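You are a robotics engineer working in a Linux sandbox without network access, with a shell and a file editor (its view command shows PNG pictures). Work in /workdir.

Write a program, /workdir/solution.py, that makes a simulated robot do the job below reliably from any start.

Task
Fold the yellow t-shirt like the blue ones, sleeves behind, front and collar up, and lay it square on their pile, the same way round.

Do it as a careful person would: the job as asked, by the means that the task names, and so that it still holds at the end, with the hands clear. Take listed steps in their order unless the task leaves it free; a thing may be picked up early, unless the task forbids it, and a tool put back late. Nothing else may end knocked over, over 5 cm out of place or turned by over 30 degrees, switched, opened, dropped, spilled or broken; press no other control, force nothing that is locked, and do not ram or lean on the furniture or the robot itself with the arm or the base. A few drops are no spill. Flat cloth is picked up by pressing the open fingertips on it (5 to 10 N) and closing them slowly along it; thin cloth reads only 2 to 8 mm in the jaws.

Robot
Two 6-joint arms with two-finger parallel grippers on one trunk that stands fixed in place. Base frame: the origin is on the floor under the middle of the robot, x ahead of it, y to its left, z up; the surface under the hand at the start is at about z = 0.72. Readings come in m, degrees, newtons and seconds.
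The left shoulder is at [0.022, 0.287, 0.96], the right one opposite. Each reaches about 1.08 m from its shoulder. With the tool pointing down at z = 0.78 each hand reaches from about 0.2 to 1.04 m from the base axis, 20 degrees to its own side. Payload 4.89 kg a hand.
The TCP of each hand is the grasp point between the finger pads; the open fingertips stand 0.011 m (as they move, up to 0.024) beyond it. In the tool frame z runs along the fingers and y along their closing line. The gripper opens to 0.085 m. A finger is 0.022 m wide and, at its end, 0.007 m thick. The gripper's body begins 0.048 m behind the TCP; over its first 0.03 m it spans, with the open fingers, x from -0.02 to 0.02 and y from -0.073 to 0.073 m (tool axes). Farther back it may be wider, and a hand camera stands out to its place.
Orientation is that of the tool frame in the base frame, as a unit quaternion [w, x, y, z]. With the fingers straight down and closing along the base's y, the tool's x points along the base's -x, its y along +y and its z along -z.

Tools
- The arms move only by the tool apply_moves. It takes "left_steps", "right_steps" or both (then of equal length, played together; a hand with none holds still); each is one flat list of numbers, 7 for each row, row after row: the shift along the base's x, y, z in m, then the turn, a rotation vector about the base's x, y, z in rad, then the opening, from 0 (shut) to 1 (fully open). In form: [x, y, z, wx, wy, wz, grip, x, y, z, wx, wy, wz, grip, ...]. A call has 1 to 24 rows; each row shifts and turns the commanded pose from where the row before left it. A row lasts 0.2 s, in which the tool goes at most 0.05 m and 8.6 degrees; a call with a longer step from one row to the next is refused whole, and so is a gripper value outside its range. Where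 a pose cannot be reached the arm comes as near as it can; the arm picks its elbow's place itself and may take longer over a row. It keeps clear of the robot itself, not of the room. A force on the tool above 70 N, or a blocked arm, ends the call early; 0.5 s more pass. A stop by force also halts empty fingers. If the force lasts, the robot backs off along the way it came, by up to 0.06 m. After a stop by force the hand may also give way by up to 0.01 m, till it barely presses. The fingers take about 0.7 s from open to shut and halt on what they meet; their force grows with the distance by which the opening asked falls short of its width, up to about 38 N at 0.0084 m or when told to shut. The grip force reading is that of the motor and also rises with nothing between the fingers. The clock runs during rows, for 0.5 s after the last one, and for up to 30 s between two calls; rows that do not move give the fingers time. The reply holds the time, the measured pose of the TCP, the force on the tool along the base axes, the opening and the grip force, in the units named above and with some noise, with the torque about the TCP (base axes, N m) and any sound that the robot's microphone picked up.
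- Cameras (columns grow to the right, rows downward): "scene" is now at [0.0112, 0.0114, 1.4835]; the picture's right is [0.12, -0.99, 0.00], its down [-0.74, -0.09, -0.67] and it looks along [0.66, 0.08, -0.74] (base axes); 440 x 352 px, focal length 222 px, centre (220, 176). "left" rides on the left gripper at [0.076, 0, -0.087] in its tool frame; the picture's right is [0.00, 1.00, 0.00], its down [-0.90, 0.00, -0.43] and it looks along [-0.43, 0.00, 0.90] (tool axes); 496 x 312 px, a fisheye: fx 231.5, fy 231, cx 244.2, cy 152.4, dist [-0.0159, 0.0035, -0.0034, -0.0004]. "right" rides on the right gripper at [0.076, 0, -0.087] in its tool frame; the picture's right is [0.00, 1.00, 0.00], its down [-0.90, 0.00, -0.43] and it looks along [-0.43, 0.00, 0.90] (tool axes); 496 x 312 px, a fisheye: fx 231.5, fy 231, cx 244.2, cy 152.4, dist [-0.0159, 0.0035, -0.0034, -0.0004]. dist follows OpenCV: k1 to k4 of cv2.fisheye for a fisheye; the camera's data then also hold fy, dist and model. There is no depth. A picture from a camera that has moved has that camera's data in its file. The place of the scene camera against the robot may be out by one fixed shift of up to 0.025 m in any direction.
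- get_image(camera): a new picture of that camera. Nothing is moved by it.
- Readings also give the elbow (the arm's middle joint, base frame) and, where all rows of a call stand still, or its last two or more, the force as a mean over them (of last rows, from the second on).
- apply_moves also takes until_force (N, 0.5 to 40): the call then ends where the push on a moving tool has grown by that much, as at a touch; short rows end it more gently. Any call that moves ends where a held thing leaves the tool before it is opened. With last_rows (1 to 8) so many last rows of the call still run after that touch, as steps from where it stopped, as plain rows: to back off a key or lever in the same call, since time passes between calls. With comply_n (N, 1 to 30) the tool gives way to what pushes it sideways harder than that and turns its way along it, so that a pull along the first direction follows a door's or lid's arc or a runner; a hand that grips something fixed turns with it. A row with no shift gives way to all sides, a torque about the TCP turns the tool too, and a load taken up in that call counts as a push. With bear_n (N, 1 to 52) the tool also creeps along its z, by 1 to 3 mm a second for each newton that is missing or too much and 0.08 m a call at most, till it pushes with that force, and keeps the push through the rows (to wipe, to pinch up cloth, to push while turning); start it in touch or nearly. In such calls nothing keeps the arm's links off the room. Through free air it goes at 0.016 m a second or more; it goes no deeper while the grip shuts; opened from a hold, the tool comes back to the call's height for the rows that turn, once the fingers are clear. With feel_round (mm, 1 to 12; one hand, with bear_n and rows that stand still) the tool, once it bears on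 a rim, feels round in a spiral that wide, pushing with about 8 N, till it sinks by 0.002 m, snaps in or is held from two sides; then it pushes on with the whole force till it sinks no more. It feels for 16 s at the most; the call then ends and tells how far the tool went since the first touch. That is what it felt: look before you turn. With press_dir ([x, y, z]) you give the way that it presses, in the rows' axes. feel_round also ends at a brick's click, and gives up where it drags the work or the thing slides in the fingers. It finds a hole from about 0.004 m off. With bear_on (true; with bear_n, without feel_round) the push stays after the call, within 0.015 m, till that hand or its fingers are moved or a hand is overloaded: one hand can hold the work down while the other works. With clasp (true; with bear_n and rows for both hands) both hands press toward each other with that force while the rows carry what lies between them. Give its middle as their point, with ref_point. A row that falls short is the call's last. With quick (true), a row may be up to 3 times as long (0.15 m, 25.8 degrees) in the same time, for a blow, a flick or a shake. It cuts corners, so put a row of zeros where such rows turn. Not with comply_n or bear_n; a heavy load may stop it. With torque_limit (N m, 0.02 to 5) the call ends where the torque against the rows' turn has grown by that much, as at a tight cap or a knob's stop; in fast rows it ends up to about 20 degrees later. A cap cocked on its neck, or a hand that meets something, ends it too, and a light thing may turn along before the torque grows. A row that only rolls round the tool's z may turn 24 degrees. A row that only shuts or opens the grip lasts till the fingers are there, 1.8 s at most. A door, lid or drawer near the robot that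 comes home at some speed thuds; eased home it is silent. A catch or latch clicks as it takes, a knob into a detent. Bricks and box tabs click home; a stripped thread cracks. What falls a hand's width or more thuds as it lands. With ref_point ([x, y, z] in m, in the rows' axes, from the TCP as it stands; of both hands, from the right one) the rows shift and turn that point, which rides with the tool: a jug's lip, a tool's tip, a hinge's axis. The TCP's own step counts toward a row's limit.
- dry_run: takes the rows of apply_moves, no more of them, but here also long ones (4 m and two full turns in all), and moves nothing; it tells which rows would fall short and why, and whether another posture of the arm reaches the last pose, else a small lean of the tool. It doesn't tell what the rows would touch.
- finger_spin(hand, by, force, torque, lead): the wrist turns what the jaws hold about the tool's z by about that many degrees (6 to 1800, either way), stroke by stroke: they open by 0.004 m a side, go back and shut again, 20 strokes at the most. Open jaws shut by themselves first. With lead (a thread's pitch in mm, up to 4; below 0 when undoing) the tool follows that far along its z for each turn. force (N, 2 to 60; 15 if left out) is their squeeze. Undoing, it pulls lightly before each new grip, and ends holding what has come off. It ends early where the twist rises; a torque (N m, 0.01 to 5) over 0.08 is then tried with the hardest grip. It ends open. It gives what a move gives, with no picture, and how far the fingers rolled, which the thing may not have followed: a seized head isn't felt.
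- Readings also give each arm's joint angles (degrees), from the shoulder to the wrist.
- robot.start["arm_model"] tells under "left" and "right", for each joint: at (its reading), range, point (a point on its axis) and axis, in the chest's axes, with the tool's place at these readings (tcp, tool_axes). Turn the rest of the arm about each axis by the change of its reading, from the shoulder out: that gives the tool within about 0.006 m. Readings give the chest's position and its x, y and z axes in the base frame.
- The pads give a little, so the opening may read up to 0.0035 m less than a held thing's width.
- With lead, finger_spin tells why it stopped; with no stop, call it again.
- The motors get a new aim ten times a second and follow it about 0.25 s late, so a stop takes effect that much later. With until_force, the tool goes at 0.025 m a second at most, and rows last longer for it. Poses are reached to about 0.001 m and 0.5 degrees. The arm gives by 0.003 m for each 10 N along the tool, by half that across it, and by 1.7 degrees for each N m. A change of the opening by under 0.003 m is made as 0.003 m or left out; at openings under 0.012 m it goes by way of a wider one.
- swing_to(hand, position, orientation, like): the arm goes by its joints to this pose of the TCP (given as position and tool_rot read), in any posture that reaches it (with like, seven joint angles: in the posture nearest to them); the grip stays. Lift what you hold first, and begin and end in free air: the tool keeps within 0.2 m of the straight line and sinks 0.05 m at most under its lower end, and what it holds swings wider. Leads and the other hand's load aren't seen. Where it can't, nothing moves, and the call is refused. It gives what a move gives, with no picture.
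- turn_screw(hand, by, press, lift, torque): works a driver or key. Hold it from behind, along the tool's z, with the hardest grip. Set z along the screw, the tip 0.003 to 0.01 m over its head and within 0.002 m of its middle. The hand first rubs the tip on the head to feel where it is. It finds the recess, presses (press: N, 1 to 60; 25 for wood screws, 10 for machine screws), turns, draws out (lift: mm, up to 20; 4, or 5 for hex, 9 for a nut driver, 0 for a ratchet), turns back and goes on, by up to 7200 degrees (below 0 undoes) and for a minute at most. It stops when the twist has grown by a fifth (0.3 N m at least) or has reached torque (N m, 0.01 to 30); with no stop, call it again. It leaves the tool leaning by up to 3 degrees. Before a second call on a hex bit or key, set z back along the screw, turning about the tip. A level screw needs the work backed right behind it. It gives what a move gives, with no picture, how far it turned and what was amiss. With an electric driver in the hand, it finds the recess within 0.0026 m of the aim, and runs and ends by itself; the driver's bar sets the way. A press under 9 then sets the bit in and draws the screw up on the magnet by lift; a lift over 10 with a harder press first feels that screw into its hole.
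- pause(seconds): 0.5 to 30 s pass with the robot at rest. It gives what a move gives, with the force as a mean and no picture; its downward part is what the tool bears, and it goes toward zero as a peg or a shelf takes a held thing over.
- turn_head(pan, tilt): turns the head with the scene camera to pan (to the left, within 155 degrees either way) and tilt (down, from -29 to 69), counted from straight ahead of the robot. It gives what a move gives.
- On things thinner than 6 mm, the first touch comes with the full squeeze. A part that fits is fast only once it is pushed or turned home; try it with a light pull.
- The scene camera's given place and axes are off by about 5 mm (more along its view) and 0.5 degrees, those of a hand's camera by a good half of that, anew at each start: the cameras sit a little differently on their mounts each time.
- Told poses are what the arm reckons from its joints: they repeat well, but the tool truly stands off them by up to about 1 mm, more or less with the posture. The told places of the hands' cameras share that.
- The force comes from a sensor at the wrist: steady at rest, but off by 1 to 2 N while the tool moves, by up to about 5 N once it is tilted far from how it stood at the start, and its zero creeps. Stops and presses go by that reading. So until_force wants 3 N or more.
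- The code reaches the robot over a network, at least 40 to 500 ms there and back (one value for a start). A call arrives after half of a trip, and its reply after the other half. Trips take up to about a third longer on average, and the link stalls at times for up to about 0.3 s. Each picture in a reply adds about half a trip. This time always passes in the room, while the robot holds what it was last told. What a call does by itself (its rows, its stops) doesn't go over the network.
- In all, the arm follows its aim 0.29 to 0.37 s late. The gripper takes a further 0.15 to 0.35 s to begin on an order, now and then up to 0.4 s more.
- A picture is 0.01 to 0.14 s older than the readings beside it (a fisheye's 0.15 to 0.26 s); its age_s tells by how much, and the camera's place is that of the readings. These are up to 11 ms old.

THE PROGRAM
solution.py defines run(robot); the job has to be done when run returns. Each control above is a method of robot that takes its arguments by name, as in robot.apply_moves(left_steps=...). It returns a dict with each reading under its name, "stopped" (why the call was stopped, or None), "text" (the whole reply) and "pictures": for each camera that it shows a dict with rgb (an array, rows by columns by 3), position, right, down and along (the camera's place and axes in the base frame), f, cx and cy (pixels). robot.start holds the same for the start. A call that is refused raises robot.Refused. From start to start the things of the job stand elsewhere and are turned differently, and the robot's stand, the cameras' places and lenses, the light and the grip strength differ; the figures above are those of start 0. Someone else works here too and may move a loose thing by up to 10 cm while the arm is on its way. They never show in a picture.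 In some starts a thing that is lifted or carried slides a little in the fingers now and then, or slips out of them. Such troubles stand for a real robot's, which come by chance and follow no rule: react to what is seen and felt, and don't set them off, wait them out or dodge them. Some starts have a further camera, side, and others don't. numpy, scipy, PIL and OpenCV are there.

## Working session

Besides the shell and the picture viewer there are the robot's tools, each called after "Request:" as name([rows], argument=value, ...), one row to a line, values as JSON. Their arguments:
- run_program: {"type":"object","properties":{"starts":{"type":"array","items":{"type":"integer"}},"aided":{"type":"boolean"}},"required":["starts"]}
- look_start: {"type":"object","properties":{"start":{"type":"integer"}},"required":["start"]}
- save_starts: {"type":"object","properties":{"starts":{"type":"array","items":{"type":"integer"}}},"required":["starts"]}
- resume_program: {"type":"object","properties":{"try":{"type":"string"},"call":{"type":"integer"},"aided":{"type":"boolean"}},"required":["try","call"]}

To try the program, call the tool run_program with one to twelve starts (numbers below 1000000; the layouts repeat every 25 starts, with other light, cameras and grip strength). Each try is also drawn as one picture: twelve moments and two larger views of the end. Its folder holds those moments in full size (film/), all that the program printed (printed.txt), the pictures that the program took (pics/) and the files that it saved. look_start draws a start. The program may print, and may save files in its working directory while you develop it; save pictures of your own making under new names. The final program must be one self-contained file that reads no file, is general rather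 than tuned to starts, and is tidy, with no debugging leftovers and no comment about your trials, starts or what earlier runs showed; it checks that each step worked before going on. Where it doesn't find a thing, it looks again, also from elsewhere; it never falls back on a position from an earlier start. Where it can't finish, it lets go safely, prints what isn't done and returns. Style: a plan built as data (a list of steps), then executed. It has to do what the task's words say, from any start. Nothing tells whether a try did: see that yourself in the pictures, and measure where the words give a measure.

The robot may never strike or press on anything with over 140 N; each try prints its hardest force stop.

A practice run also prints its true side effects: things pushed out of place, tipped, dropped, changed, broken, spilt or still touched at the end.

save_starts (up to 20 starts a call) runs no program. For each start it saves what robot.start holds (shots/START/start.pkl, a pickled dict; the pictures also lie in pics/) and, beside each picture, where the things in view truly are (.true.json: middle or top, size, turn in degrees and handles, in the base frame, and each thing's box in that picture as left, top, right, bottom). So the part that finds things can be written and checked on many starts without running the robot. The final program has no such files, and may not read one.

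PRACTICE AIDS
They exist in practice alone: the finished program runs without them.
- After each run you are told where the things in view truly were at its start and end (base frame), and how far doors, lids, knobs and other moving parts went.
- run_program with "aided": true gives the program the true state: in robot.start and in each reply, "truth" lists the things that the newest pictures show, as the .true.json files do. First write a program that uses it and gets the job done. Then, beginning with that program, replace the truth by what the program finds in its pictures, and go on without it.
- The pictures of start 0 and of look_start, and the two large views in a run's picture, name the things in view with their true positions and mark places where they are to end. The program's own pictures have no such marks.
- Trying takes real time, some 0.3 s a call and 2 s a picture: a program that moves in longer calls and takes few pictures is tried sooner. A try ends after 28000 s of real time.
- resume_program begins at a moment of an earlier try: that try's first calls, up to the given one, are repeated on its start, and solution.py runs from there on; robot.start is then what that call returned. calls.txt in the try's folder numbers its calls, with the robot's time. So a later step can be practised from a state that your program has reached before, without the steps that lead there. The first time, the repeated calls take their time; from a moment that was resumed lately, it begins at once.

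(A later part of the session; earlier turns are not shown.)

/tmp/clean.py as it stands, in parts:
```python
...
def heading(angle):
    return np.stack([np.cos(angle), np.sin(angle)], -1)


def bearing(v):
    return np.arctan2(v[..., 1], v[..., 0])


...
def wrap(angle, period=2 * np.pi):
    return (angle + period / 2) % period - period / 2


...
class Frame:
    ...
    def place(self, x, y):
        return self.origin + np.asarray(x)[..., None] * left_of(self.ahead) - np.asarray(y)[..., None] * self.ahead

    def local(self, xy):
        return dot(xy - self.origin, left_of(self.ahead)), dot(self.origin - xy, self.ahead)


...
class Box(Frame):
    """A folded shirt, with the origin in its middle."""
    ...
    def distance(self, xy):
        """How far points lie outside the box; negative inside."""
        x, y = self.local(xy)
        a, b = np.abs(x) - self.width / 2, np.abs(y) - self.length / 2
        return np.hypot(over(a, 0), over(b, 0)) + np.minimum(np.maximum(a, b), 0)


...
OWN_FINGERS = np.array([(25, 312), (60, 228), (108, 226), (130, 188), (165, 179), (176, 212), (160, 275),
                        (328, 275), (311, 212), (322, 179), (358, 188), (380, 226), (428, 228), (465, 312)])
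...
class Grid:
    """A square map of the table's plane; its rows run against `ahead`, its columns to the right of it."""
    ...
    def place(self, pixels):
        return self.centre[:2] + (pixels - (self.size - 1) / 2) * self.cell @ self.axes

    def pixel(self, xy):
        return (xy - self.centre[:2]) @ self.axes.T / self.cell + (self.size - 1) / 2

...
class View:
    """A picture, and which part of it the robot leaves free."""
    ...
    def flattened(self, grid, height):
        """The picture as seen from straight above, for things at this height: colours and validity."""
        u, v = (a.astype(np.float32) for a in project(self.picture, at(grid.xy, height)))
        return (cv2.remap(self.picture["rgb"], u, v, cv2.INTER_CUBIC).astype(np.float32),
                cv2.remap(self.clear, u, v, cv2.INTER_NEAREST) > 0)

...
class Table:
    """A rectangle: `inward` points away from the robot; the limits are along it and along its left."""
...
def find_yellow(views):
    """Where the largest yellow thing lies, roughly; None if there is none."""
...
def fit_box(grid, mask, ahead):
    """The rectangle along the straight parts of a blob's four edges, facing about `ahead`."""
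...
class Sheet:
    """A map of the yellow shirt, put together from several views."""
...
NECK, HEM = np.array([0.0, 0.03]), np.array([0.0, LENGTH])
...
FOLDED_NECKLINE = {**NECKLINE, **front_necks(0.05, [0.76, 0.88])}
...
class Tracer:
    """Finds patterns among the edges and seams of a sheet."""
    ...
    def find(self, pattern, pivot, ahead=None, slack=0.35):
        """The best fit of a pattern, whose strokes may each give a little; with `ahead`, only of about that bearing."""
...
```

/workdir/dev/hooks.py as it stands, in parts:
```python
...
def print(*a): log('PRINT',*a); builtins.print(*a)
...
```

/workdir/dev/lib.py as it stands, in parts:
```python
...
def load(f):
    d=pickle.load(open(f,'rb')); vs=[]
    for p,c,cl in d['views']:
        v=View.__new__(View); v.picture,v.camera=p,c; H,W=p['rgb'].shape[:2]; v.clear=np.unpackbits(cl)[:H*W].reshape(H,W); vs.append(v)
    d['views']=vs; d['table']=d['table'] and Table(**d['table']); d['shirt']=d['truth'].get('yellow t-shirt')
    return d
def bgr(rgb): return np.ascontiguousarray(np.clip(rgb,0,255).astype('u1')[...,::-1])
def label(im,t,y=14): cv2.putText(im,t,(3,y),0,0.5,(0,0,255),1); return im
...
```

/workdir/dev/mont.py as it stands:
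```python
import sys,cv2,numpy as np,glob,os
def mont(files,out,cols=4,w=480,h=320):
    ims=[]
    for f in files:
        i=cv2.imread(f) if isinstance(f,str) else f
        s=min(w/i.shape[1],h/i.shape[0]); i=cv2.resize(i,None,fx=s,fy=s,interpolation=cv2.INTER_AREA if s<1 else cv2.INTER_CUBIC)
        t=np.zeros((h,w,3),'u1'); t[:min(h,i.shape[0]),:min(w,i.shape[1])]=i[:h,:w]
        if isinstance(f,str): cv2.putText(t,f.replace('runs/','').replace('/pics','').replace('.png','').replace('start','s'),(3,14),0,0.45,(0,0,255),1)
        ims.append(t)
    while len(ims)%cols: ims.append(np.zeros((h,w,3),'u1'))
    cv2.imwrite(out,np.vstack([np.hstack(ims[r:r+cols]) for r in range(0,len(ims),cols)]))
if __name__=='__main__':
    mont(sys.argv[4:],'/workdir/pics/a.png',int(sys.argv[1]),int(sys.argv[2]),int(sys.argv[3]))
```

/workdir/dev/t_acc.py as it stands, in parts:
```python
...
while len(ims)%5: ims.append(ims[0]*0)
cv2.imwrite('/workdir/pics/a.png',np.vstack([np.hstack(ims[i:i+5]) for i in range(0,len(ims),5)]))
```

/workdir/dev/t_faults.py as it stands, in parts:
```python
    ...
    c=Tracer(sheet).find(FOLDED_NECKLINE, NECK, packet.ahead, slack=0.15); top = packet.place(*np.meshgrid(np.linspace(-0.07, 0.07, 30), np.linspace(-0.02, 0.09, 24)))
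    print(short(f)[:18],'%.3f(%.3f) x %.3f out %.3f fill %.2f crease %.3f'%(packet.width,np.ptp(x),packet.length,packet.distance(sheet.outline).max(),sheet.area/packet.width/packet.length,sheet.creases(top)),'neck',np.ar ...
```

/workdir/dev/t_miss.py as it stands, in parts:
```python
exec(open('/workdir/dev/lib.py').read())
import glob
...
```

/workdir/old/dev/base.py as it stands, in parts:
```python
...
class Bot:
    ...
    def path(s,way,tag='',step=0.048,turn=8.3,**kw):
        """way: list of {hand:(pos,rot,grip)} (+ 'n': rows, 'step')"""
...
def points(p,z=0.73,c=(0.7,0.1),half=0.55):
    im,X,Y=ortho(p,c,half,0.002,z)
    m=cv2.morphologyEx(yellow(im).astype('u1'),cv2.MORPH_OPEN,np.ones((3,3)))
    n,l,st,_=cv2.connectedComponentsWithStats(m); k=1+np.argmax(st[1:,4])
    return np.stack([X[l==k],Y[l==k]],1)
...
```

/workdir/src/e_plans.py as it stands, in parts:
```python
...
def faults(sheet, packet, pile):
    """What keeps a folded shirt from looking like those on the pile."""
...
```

Request:
run_program(starts=[101,102,103,104,105,106,107,108,109,110,111,112])

```text
start 101: the program ran to its end; ended at 1010 s after 380 calls; force stops 0; side effects: none; picture: runs/044_start101/film.png
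truly, at the start (base frame, m): yellow t-shirt middle [0.612, 0.037, 0.745], its own corners (two of the hem, then the upper outer ends) [[0.546, 0.026, 0.722], [0.614, 0.012, 0.747], [0.579, 0.114, 0.721], [0.602, -0.042, 0.721]], the middle of its top edge [0.672, 0.119, 0.721], 21% lying open; folded blue t-shirt middle [0.639, -0.362, 0.751], turned -115.0 degrees; folded blue t-shirt middle [0.637, -0.353, 0.73], turned -118.0 degrees
truly, at the end (base frame, m): yellow t-shirt middle [0.674, 0.008, 0.728], its own corners (two of the hem, then the upper outer ends) [[0.534, -0.1, 0.722], [0.474, 0.118, 0.725], [0.726, 0.151, 0.727], [0.709, -0.067, 0.737]], the middle of its top edge [0.863, 0.013, 0.722], 71% lying open; folded blue t-shirt middle [0.638, -0.362, 0.751], turned -115.0 degrees
Could not line it up beside the pile: the shirt is not folded neatly: its top is creased.
Could not see that it lies square: the shirt is not folded neatly: its collar does not show in the middle.
Could not line it up beside the pile: the shirt is not folded neatly: its collar does not show in the middle.
Could not line it up beside the pile: the shirt is not folded neatly: its top is creased.
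Could not spread the shirt out: the shirt would not lie flat.
Not done: make room if need be; spread the shirt out; fold the first sleeve behind; fold the second sleeve behind; fold the hem up; turn the shirt front up; line it up beside the pile; draw it onto the pile; see that it lies square; leave the pile in its place.

start 102: the program ran to its end; ended at 239 s after 97 calls; force stops 0; side effects: none; picture: runs/044_start102/film.png
truly, at the start (base frame, m): yellow t-shirt middle [0.614, -0.133, 0.745], its own corners (two of the hem, then the upper outer ends) [[0.549, -0.151, 0.722], [0.619, -0.157, 0.747], [0.572, -0.061, 0.721], [0.612, -0.213, 0.721]], the middle of its top edge [0.664, -0.045, 0.721], 20% lying open; folded blue t-shirt middle [0.597, -0.465, 0.751], turned -105.0 degrees; folded blue t-shirt middle [0.595, -0.463, 0.73], turned -108.0 degrees
truly, at the end (base frame, m): yellow t-shirt middle [0.576, -0.46, 0.775], its own corners (two of the hem, then the upper outer ends) [[0.689, -0.447, 0.763], [0.623, -0.504, 0.77], [0.634, -0.471, 0.774], [0.572, -0.507, 0.777]], the middle of its top edge [0.703, -0.484, 0.763], 28% lying open; folded blue t-shirt middle [0.597, -0.465, 0.751], turned -105.0 degrees; folded blue t-shirt middle [0.595, -0.463, 0.73], turned -108.0 degrees
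The yellow shirt lies folded on the pile.

start 103: the program ran to its end; ended at 240 s after 109 calls; force stops 0; side effects: none; picture: runs/044_start103/film.png
truly, at the start (base frame, m): yellow t-shirt middle [0.8, -0.089, 0.745], its own corners (two of the hem, then the upper outer ends) [[0.735, -0.106, 0.722], [0.805, -0.114, 0.747], [0.761, -0.016, 0.721], [0.797, -0.169, 0.721]], the middle of its top edge [0.853, -0.003, 0.721], 21% lying open; folded blue t-shirt middle [0.873, -0.351, 0.751], turned -59.0 degrees; folded blue t-shirt middle [0.869, -0.353, 0.73], turned -62.0 degrees
truly, at the end (base frame, m): yellow t-shirt middle [0.864, -0.345, 0.775], its own corners (two of the hem, then the upper outer ends) [[0.918, -0.25, 0.767], [0.961, -0.324, 0.775], [0.906, -0.317, 0.789], [0.905, -0.328, 0.771]], the middle of its top edge [0.959, -0.29, 0.763], 28% lying open; folded blue t-shirt middle [0.873, -0.351, 0.751], turned -59.0 degrees; folded blue t-shirt middle [0.869, -0.353, 0.73], turned -62.0 degrees
Could not spread the shirt out: the left hand did not get where it was sent.
The yellow shirt lies folded on the pile.

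start 104: the program ran to its end; ended at 291 s after 136 calls; force stops 1, the hardest at 70 N; side effects: none; picture: runs/044_start104/film.png
truly, at the start (base frame, m): yellow t-shirt middle [0.742, -0.175, 0.745], its own corners (two of the hem, then the upper outer ends) [[0.675, -0.163, 0.722], [0.736, -0.199, 0.747], [0.735, -0.091, 0.721], [0.706, -0.246, 0.721]], the middle of its top edge [0.825, -0.117, 0.721], 21% lying open; folded blue t-shirt middle [0.691, -0.478, 0.751], turned -88.0 degrees; folded blue t-shirt middle [0.689, -0.475, 0.73], turned -91.0 degrees
truly, at the end (base frame, m): yellow t-shirt middle [0.67, -0.477, 0.773], its own corners (two of the hem, then the upper outer ends) [[0.772, -0.417, 0.766], [0.77, -0.513, 0.769], [0.67, -0.437, 0.774], [0.684, -0.519, 0.766]], the middle of its top edge [0.792, -0.48, 0.771], 28% lying open; folded blue t-shirt middle [0.691, -0.478, 0.751], turned -88.0 degrees; folded blue t-shirt middle [0.689, -0.475, 0.73], turned -91.0 degrees
Could not spread the shirt out: the right hand did not get where it was sent.
Could not spread the shirt out: the right hand did not get where it was sent.
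Could not spread the shirt out: the right hand did not get where it was sent.
The yellow shirt lies folded on the pile.

start 105: the program ran to its end; ended at 264 s after 118 calls; force stops 0; side effects: none; picture: runs/044_start105/film.png
truly, at the start (base frame, m): yellow t-shirt middle [0.736, -0.136, 0.745], its own corners (two of the hem, then the upper outer ends) [[0.669, -0.132, 0.722], [0.732, -0.161, 0.747], [0.721, -0.054, 0.721], [0.707, -0.211, 0.721]], the middle of its top edge [0.813, -0.071, 0.721], 21% lying open; folded blue t-shirt middle [0.783, -0.517, 0.751], turned -64.0 degrees; folded blue t-shirt middle [0.78, -0.518, 0.73], turned -66.0 degrees
truly, at the end (base frame, m): yellow t-shirt middle [0.771, -0.524, 0.774], its own corners (two of the hem, then the upper outer ends) [[0.841, -0.471, 0.77], [0.858, -0.539, 0.776], [0.803, -0.475, 0.777], [0.814, -0.536, 0.769]], the middle of its top edge [0.886, -0.48, 0.763], 29% lying open; folded blue t-shirt middle [0.783, -0.518, 0.751], turned -63.0 degrees; folded blue t-shirt middle [0.78, -0.518, 0.73], turned -66.0 degrees
Could not see that it lies square: the shirt does not lie square on the pile.
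The yellow shirt lies folded on the pile.

start 106: the program ran to its end; ended at 195 s after 86 calls; force stops 0; side effects: none; picture: runs/044_start106/film.png
truly, at the start (base frame, m): yellow t-shirt middle [0.749, -0.184, 0.745], its own corners (two of the hem, then the upper outer ends) [[0.686, -0.207, 0.722], [0.756, -0.208, 0.747], [0.702, -0.115, 0.721], [0.753, -0.264, 0.721]], the middle of its top edge [0.792, -0.092, 0.721], 21% lying open; folded blue t-shirt middle [0.752, -0.49, 0.751], turned -108.0 degrees; folded blue t-shirt middle [0.75, -0.485, 0.73], turned -110.0 degrees
truly, at the end (base frame, m): yellow t-shirt middle [0.739, -0.486, 0.775], its own corners (two of the hem, then the upper outer ends) [[0.851, -0.452, 0.766], [0.825, -0.541, 0.771], [0.8, -0.49, 0.774], [0.76, -0.547, 0.771]], the middle of its top edge [0.85, -0.517, 0.763], 28% lying open; folded blue t-shirt middle [0.752, -0.49, 0.751], turned -108.0 degrees; folded blue t-shirt middle [0.75, -0.485, 0.73], turned -110.0 degrees
The yellow shirt lies folded on the pile.

start 107: the program ran to its end; ended at 991 s after 422 calls; force stops 0; side effects: none; picture: runs/044_start107/film.png
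truly, at the start (base frame, m): yellow t-shirt middle [0.507, 0.344, 0.745], its own corners (two of the hem, then the upper outer ends) [[0.468, 0.29, 0.722], [0.527, 0.328, 0.747], [0.43, 0.375, 0.721], [0.556, 0.28, 0.721]], the middle of its top edge [0.493, 0.444, 0.721], 20% lying open
truly, at the end (base frame, m): yellow t-shirt middle [0.892, 0.127, 0.772], its own corners (two of the hem, then the upper outer ends) [[0.856, 0.25, 0.756], [0.935, 0.165, 0.77], [0.93, 0.175, 0.768], [0.9, 0.133, 0.766]], the middle of its top edge [0.953, 0.238, 0.76], 33% lying open; folded blue t-shirt middle [0.907, 0.127, 0.751], turned -30.0 degrees; folded blue t-shirt middle [0.897, 0.141, 0.73], turned -32.0 degrees
Could not see that it lies square: the shirt is not folded neatly: its size is off.
Could not see that it lies square: the shirt is not folded neatly: its size is off.
Could not line it up beside the pile: the shirt is not folded neatly: its size is off.
The yellow shirt lies folded on the pile.

start 108: the program ran to its end; ended at 269 s after 118 calls; force stops 0; side effects: none; picture: runs/044_start108/film.png
truly, at the start (base frame, m): yellow t-shirt middle [0.715, -0.007, 0.745], its own corners (two of the hem, then the upper outer ends) [[0.648, 0.001, 0.722], [0.71, -0.032, 0.747], [0.704, 0.075, 0.721], [0.683, -0.081, 0.721]], the middle of its top edge [0.795, 0.054, 0.721], 20% lying open; folded blue t-shirt middle [0.79, -0.296, 0.751], turned -64.0 degrees; folded blue t-shirt middle [0.786, -0.296, 0.73], turned -67.0 degrees
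truly, at the end (base frame, m): yellow t-shirt middle [0.774, -0.297, 0.772], its own corners (two of the hem, then the upper outer ends) [[0.839, -0.183, 0.772], [0.867, -0.296, 0.771], [0.784, -0.233, 0.775], [0.802, -0.334, 0.77]], the middle of its top edge [0.879, -0.245, 0.763], 29% lying open; folded blue t-shirt middle [0.79, -0.296, 0.751], turned -64.0 degrees; folded blue t-shirt middle [0.786, -0.296, 0.73], turned -67.0 degrees
The yellow shirt lies folded on the pile.

start 109: the program ran to its end; ended at 419 s after 172 calls; force stops 0; side effects: none; picture: runs/044_start109/film.png
truly, at the start (base frame, m): yellow t-shirt middle [0.36, -0.562, 0.745], its own corners (two of the hem, then the upper outer ends) [[0.313, -0.514, 0.722], [0.341, -0.578, 0.747], [0.403, -0.491, 0.721], [0.289, -0.599, 0.721]], the middle of its top edge [0.461, -0.564, 0.721], 21% lying open
truly, at the end (base frame, m): yellow t-shirt middle [0.143, -0.865, 0.774], its own corners (two of the hem, then the upper outer ends) [[0.251, -0.92, 0.766], [0.159, -0.944, 0.768], [0.152, -0.925, 0.786], [0.186, -0.873, 0.769]], the middle of its top edge [0.203, -0.965, 0.763], 29% lying open; folded blue t-shirt middle [0.147, -0.877, 0.751], turned -149.0 degrees; folded blue t-shirt middle [0.147, -0.875, 0.73], turned -151.0 degrees
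The yellow shirt lies folded on the pile.

start 110: the program ran to its end; ended at 218 s after 97 calls; force stops 0; side effects: none; picture: runs/044_start110/film.png
truly, at the start (base frame, m): yellow t-shirt middle [0.611, 0.397, 0.745], its own corners (two of the hem, then the upper outer ends) [[0.573, 0.342, 0.722], [0.631, 0.381, 0.747], [0.534, 0.427, 0.721], [0.661, 0.334, 0.721]], the middle of its top edge [0.595, 0.497, 0.721], 21% lying open
truly, at the end (base frame, m): yellow t-shirt middle [0.868, 0.099, 0.772], its own corners (two of the hem, then the upper outer ends) [[0.883, 0.23, 0.753], [0.96, 0.121, 0.77], [0.859, 0.142, 0.776], [0.85, 0.117, 0.767]], the middle of its top edge [0.97, 0.166, 0.763], 30% lying open; folded blue t-shirt middle [0.893, 0.096, 0.751], turned -52.0 degrees; folded blue t-shirt middle [0.889, 0.097, 0.73], turned -54.0 degrees
The yellow shirt lies folded on the pile.

start 111: the program ran to its end; ended at 212 s after 92 calls; force stops 0; side effects: none; picture: runs/044_start111/film.png
truly, at the start (base frame, m): yellow t-shirt middle [0.74, 0.071, 0.745], its own corners (two of the hem, then the upper outer ends) [[0.673, 0.082, 0.722], [0.734, 0.047, 0.747], [0.732, 0.154, 0.721], [0.705, -0.001, 0.721]], the middle of its top edge [0.822, 0.129, 0.721], 20% lying open; folded blue t-shirt middle [0.875, -0.227, 0.751], turned -66.0 degrees; folded blue t-shirt middle [0.872, -0.225, 0.73], turned -69.0 degrees
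truly, at the end (base frame, m): yellow t-shirt middle [0.853, -0.236, 0.774], its own corners (two of the hem, then the upper outer ends) [[0.947, -0.144, 0.767], [0.967, -0.212, 0.773], [0.851, -0.178, 0.777], [0.853, -0.272, 0.77]], the middle of its top edge [0.957, -0.206, 0.772], 27% lying open; folded blue t-shirt middle [0.875, -0.227, 0.751], turned -67.0 degrees; folded blue t-shirt middle [0.872, -0.225, 0.73], turned -69.0 degrees
The yellow shirt lies folded on the pile.

start 112: the program ran to its end; ended at 1008 s after 422 calls; force stops 0; side effects: tee pile was pushed out of place; picture: runs/044_start112/film.png
truly, at the start (base frame, m): yellow t-shirt middle [0.491, 0.451, 0.745], its own corners (two of the hem, then the upper outer ends) [[0.466, 0.389, 0.722], [0.513, 0.44, 0.747], [0.408, 0.462, 0.721], [0.553, 0.402, 0.721]], the middle of its top edge [0.451, 0.545, 0.721], 21% lying open
truly, at the end (base frame, m): yellow t-shirt middle [0.555, 0.324, 0.735], its own corners (two of the hem, then the upper outer ends) [[0.647, 0.372, 0.727], [0.636, 0.26, 0.724], [0.581, 0.283, 0.73], [0.639, 0.334, 0.743]], the middle of its top edge [0.652, 0.258, 0.722], 30% lying open; folded blue t-shirt middle [0.89, 0.05, 0.751], turned -64.0 degrees; folded blue t-shirt middle [0.883, 0.054, 0.73], turned -65.0 degrees
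Could not line it up beside the pile: the shirt is not folded neatly: its top is creased.
Could not see that it lies square: the shirt does not lie square on the pile.
Could not line it up beside the pile: the shirt is not folded neatly: its collar does not show in the middle.
Could not line it up beside the pile: the shirt is not folded neatly: its collar does not show in the middle.
Could not spread the shirt out: the shirt would not lie flat.
Not done: make room if need be; spread the shirt out; fold the first sleeve behind; fold the second sleeve behind; fold the hem up; turn the shirt front up; line it up beside the pile; draw it onto the pile; see that it lies square; leave the pile in its place.
```

```bash
cd /workdir; ls runs/044_start101 runs/044_start101/pics | head -30; head -c 900 runs/044_start101/pics/$(ls runs/044_start101/pics | grep json | tail -1); echo; tail -5 runs/044_start101/calls.txt | cut -c1-250; cat dev/lib.py
```

```text
runs/044_start101:
calls.txt
film
film.png
pics
printed.txt
solution.py

runs/044_start101/pics:
000_left.json
000_left.png
000_right.json
000_right.png
000_scene.json
000_scene.png
002_left.json
002_left.png
003_right.json
003_right.png
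006_right.json
006_right.png
008_right.json
008_right.png
018_left.json
018_left.png
019_right.json
019_right.png
029_left.json
029_left.png
040_left.json
{"position": [0.6772, -0.1525, 1.2001], "right": [-0.5668, 0.8238, 0.0065], "down": [0.7623, 0.5214, 0.3835], "along": [0.3125, 0.2223, -0.9236], "f": 231.5, "cx": 244.2, "cy": 152.4, "fy": 231.0, "dist": [-0.0159, 0.0035, -0.0034, -0.0004], "model": "fisheye", "age_s": 0.191}
376 999.5 s apply_moves
377 1004.2 s apply_moves
378 1009.2 s apply_moves
379 1009.6 s get_image
380 1010.1 s get_image
import glob,pickle,sys,os
exec(''.join(open(f).read() for f in sorted(glob.glob('/workdir/src/[a-y]_*.py'))))
sys.path.insert(0,'/workdir/dev')
from mont import mont
np.set_printoptions(precision=3, suppress=True, linewidth=200)
def load(f):
    d=pickle.load(open(f,'rb')); vs=[]
    for p,c,cl in d['views']:
        v=View.__new__(View); v.picture,v.camera=p,c; H,W=p['rgb'].shape[:2]; v.clear=np.unpackbits(cl)[:H*W].reshape(H,W); vs.append(v)
    d['views']=vs; d['table']=d['table'] and Table(**d['table']); d['shirt']=d['truth'].get('yellow t-shirt')
    return d
def bgr(rgb): return np.ascontiguousarray(np.clip(rgb,0,255).astype('u1')[...,::-1])
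def label(im,t,y=14): cv2.putText(im,t,(3,y),0,0.5,(0,0,255),1); return im
def short(f): return f.replace('runs/','').replace('start','s').replace('.pkl','').replace('/workdir/','')
```

```bash
cd /workdir && cat >> dev/lib.py <<'EOF'
import json
def pic(f):
    p=json.load(open(f[:-4]+'.json')); p['rgb']=np.ascontiguousarray(cv2.imread(f)[...,::-1])
    v=View.__new__(View); v.picture,v.camera=p,f[:-4].split('_')[-1]; H,W=p['rgb'].shape[:2]; u,w=np.meshgrid(np.arange(W),np.arange(H))
    c=(np.hypot(u-p['cx'],w-p['cy'])<242).astype('u1'); cv2.fillPoly(c,[OWN_FINGERS],0); v.clear=cv2.erode(c,np.ones((5,5),'u1'),borderValue=0); return v
def groups(run):
    times={int(l.split()[0]):float(l.split()[1]) for l in open(run+'/calls.txt') if l[0].isdigit()}
    out=[]; last=-9
    for f in sorted(glob.glob(run+'/pics/*_left.png')+glob.glob(run+'/pics/*_right.png')):
        n=int(os.path.basename(f)[:3])
        if n==0: continue
        if n-last>1: out.append((n,times.get(n,0),[]))
        out[-1][2].append(f); last=n
    return out
BIG=Table(np.array([1.,0]),-5,5,-5,5)
def sheet_of(files,level=0.004):
    vs=[pic(f) for f in files]; c=find_yellow(vs)
    return vs,Sheet(vs,c,BIG,level)
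EOF
cat > dev/t_end.py <<'EOF'
exec(open('/workdir/dev/lib.py').read())
# args: run x y yaw ...
ims=[]; a=sys.argv[1:]
for run,x,y,yaw in zip(a[::4],a[1::4],a[2::4],a[3::4]):
    m=Box(np.array([float(x),float(y)]),heading(np.radians(float(yaw)+90)),0.189,0.229)
    n,t,fs=groups('runs/'+run)[-1]; vs=[pic(f) for f in fs]; sh=Sheet(vs,m.origin,BIG,0.05)
    b=fit_box(sh.grid,sh.mask,m.ahead); yy=b.local(sh.outline)[1]; b=replace(b,origin=b.place(0,(yy.min()+yy.max())/2),length=np.ptp(yy)); X,Y=m.local(sh.outline)
    col=Tracer(sh).find(FOLDED_NECKLINE,NECK,b.ahead,slack=0.15)
    print(run,'size %.0fx%.0f'%(b.width*1e3,b.length*1e3),'turn %.1f'%np.degrees(wrap(bearing(b.ahead)-bearing(m.ahead))),'edges',np.round(np.array([X.max()-.0945,-X.min()-.0945,-Y.min()-.1145,Y.max()-.1145])*1e3),'out %.0f'%(b.distance(sh.outline).max()*1e3),'fill %.2f'%(sh.area/b.width/b.length),'collar x %.0f'%(b.local(col.place(*NECK))[0]*1e3),faults(sh,b,m))
    g=Grid(m.origin,.16,.001,m.ahead); rgb,_=vs[-1].flattened(g,0.05); im=bgr(rgb*1.0)
    cv2.polylines(im,[np.round(g.pixel(m.place(np.array([-1,1,1,-1])*m.width/2,np.array([-1,-1,1,1])*m.length/2))).astype('i4')],True,(0,0,255),1)
    ims.append(label(im,run))
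while len(ims)%5: ims.append(ims[0]*0)
cv2.imwrite('/workdir/pics/a.png',np.vstack([np.hstack(ims[i:i+5]) for i in range(0,len(ims),5)]))
EOF
python3 dev/t_end.py 044_start102 .597 -.465 -105 044_start103 .873 -.351 -59 044_start104 .691 -.478 -88 044_start105 .783 -.518 -63 044_start106 .752 -.49 -108 044_start107 .907 .127 -30 044_start108 .79 -.296 -64 044_start109 .147 -.877 -149 044_start110 .893 .096 -52 044_start111 .875 -.227 -67
cat > dev/t_seq.py <<'EOF'
exec(open('/workdir/dev/lib.py').read())
run=sys.argv[1]; cols,w=int(sys.argv[2]),int(sys.argv[3]); lo,hi=(map(float,sys.argv[4:6]) if len(sys.argv)>4 else (0,1e9)); ims=[]
for n,t,fs in groups(run):
    if not lo<=t<=hi: continue
    try: vs,sh=sheet_of(fs)
    except Exception as e: continue
    H=int(max(90,np.ptp(sh.points,axis=0).max()/0.004+15)); H=min(H,210)
    m=(sh.points.min(0)+sh.points.max(0))/2
    c=sh.grid.pixel(m).astype(int).clip(H,sh.grid.size-H)-H; im=cv2.resize(bgr(sh.rgb[c[1]:c[1]+2*H,c[0]:c[0]+2*H]),(w,w),interpolation=cv2.INTER_CUBIC)
    cv2.putText(im,'%d %.0fs A%.0f'%(n,t,sh.area*1e3),(2,11),0,0.4,(0,0,255),1); ims.append(im)
mont(ims,sys.argv[6] if len(sys.argv)>6 else '/workdir/pics/b.png',cols,w,w)
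EOF
python3 dev/t_seq.py runs/044_start101 9 200
```

```text
044_start102 size 183x241 turn -0.5 edges [-5.  3.  1. 11.] out 4 fill 0.90 collar x 8 []
044_start103 size 185x218 turn 2.9 edges [ 19. -14.  -8.  -3.] out 6 fill 0.95 collar x -2 []
044_start104 size 190x233 turn 0.3 edges [11. -2. -5. 10.] out 7 fill 0.93 collar x -7 []
044_start105 size 197x225 turn -3.7 edges [ 2. 19. -4.  3.] out 8 fill 0.93 collar x -0 []
044_start106 size 186x228 turn 6.1 edges [11. -3. -7. 13.] out 4 fill 0.93 collar x -10 []
044_start107 size 203x239 turn 1.7 edges [32.  4.  4.  6.] out 12 fill 0.91 collar x -1 []
044_start108 size 184x225 turn 0.1 edges [ 7. -6. -6.  2.] out 5 fill 0.92 collar x 0 []
044_start109 size 189x226 turn 1.3 edges [ 9. -2. -2.  0.] out 6 fill 0.92 collar x -2 []
044_start110 size 200x232 turn 1.9 edges [31. -2. -9. 10.] out 9 fill 0.92 collar x -7 []
044_start111 size 189x216 turn -2.1 edges [  2.   7. -16.   3.] out 11 fill 0.94 collar x -8 []
```

View /workdir/pics/a.png

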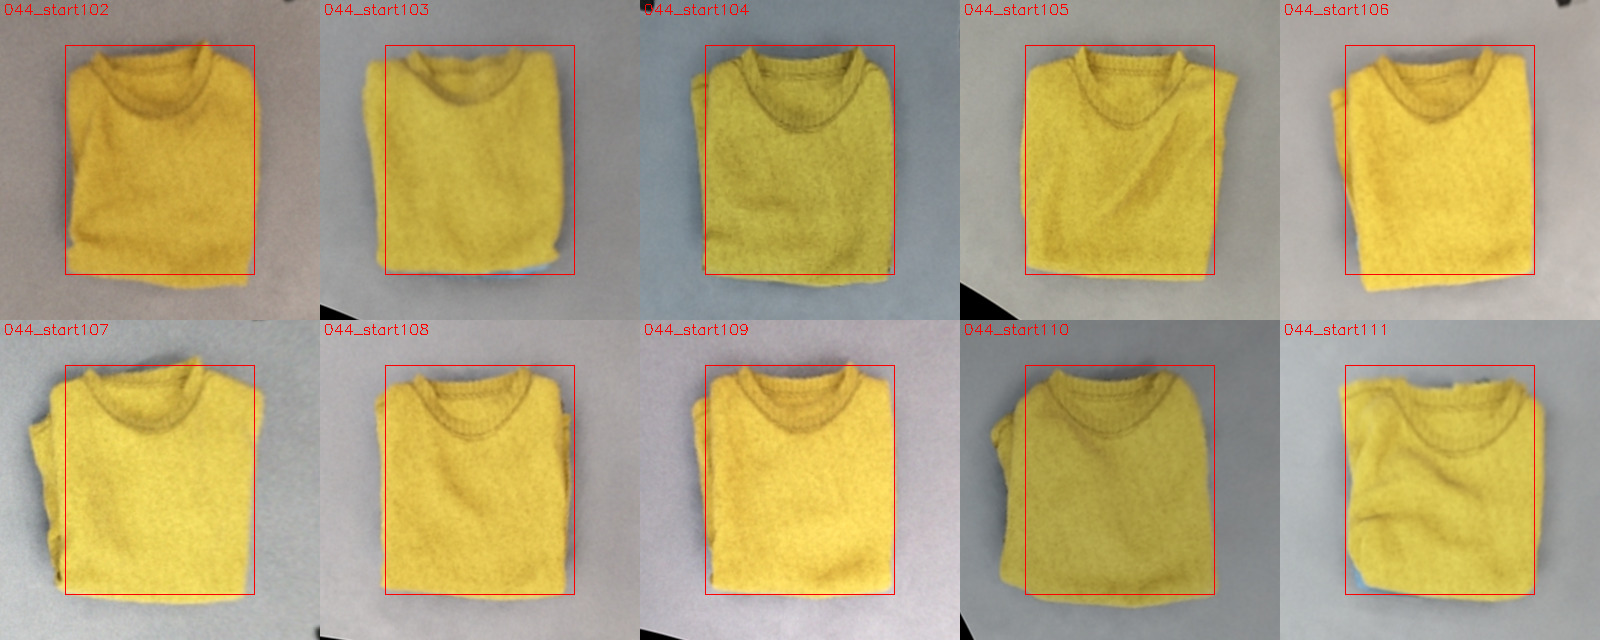

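View /workdir/pics/b.png

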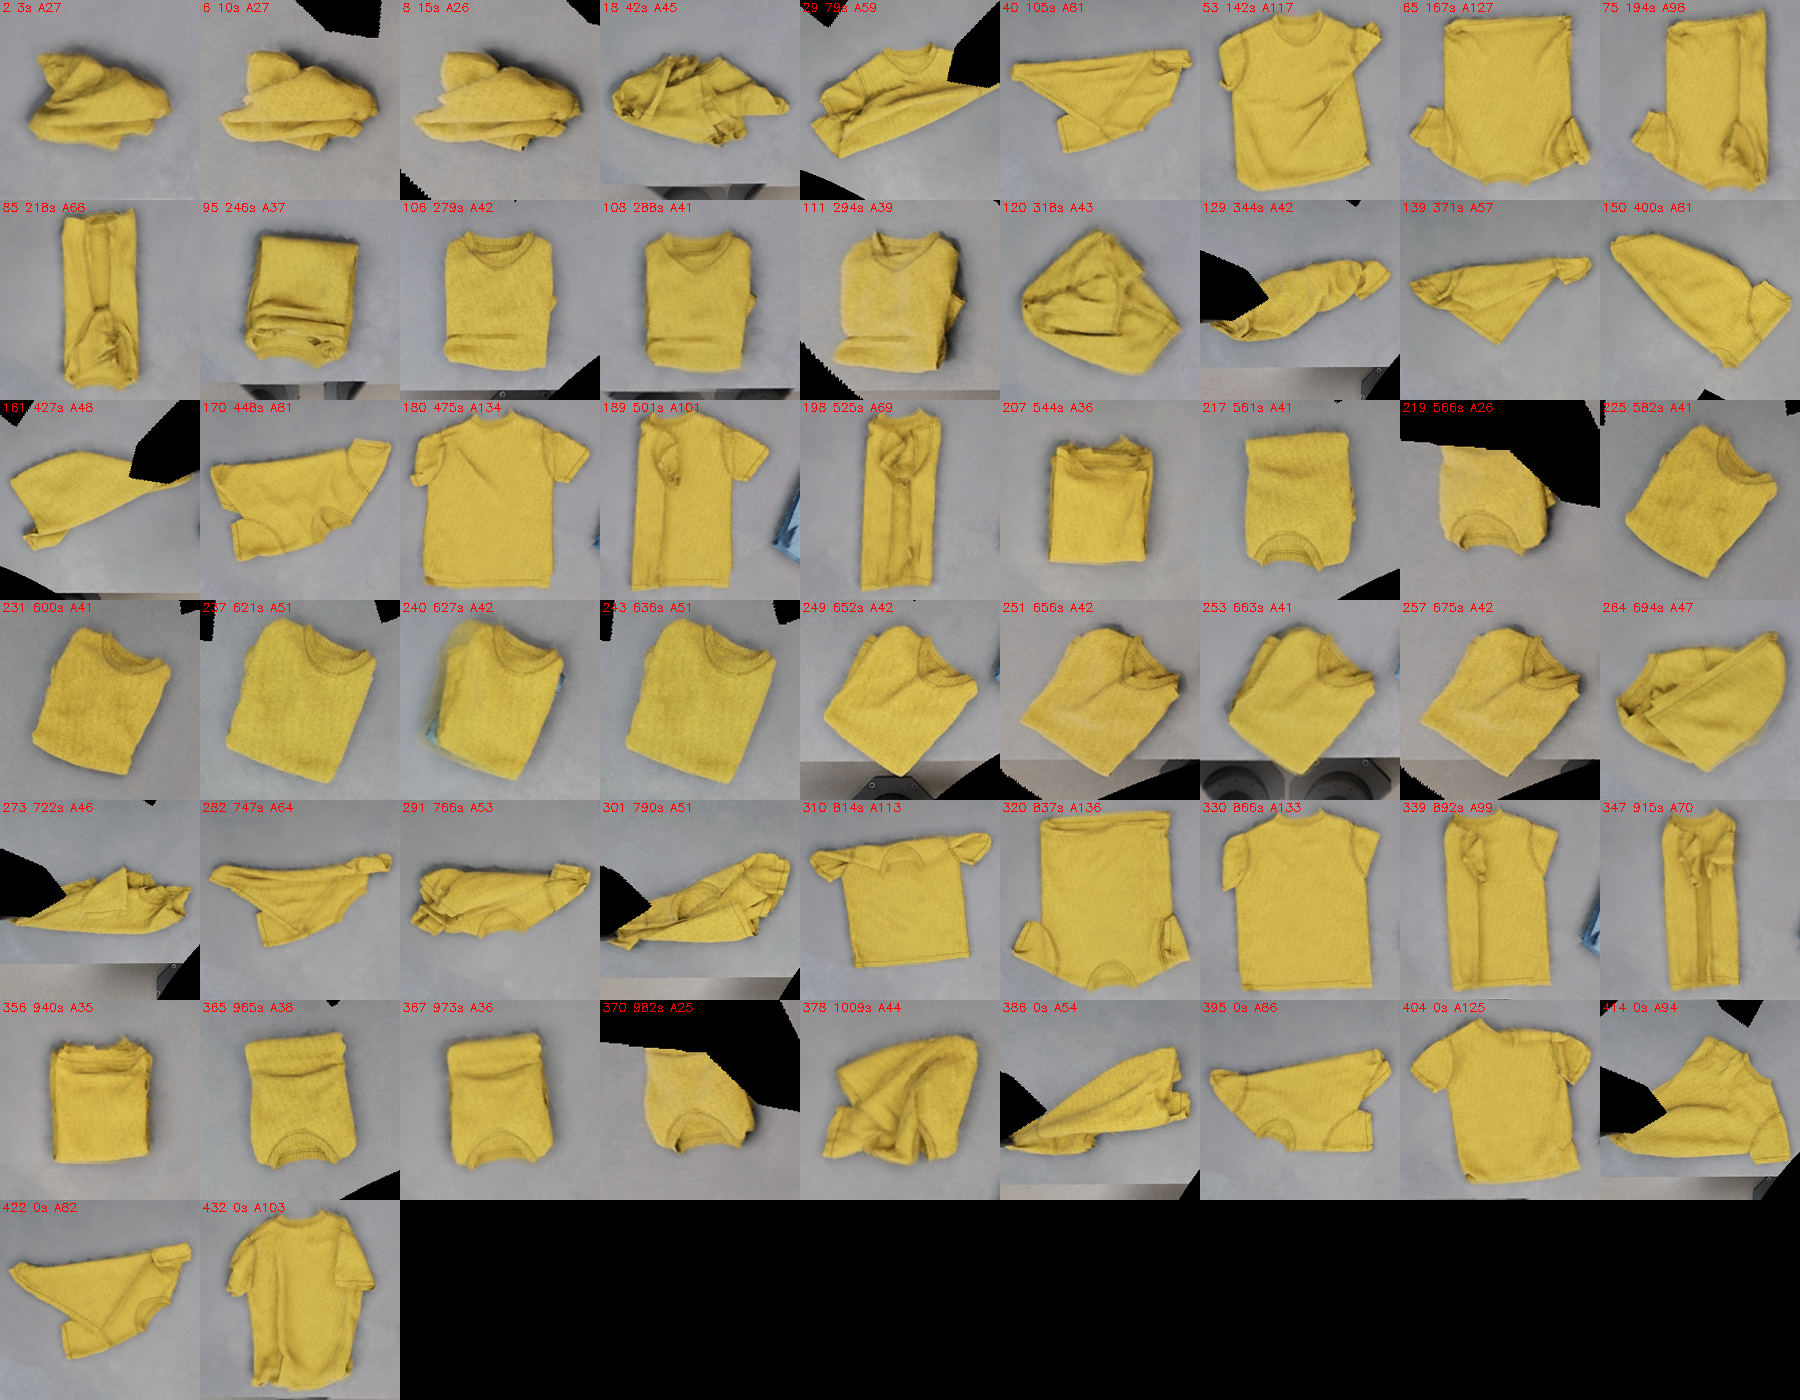

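```bash
cd /workdir && python3 dev/t_seq.py runs/044_start112 10 180 0 1e9 pics/a.png; python3 dev/t_seq.py runs/044_start107 10 180 0 1e9 pics/b.png; head -20 runs/044_start104/calls.txt; ls runs/044_start104/pics | grep png | tr '\n' ' '
```

```text
1 2.1 s apply_moves
2 2.2 s get_image
3 2.4 s get_image
4 6.7 s apply_moves
5 6.8 s get_image
6 8.5 s apply_moves
7 8.6 s get_image
8 13.2 s apply_moves
9 15.6 s apply_moves
10 17.4 s apply_moves
11 22.4 s apply_moves
12 26.8 s apply_moves
13 30.2 s apply_moves
14 30.4 s get_image
15 30.5 s get_image
16 34.0 s apply_moves
17 35.9 s apply_moves
18 37.7 s apply_moves
19 42.3 s apply_moves
20 46.9 s apply_moves
000_left.png 000_right.png 000_scene.png 002_left.png 003_right.png 006_right.png 008_right.png 018_left.png 019_right.png 029_left.png 040_left.png 041_right.png 052_left.png 053_right.png 066_left.png 067_right.png 069_right.png 078_left.png 079_right.png 081_right.png 093_left.png 094_right.png 097_right.png 107_left.png 108_right.png 115_left.png 116_right.png 123_left.png 124_right.png 133_left.png 134_right.png 142_left.png 143_right.png 153_right.png 155_right.png 161_right.png 168_right.png 
```

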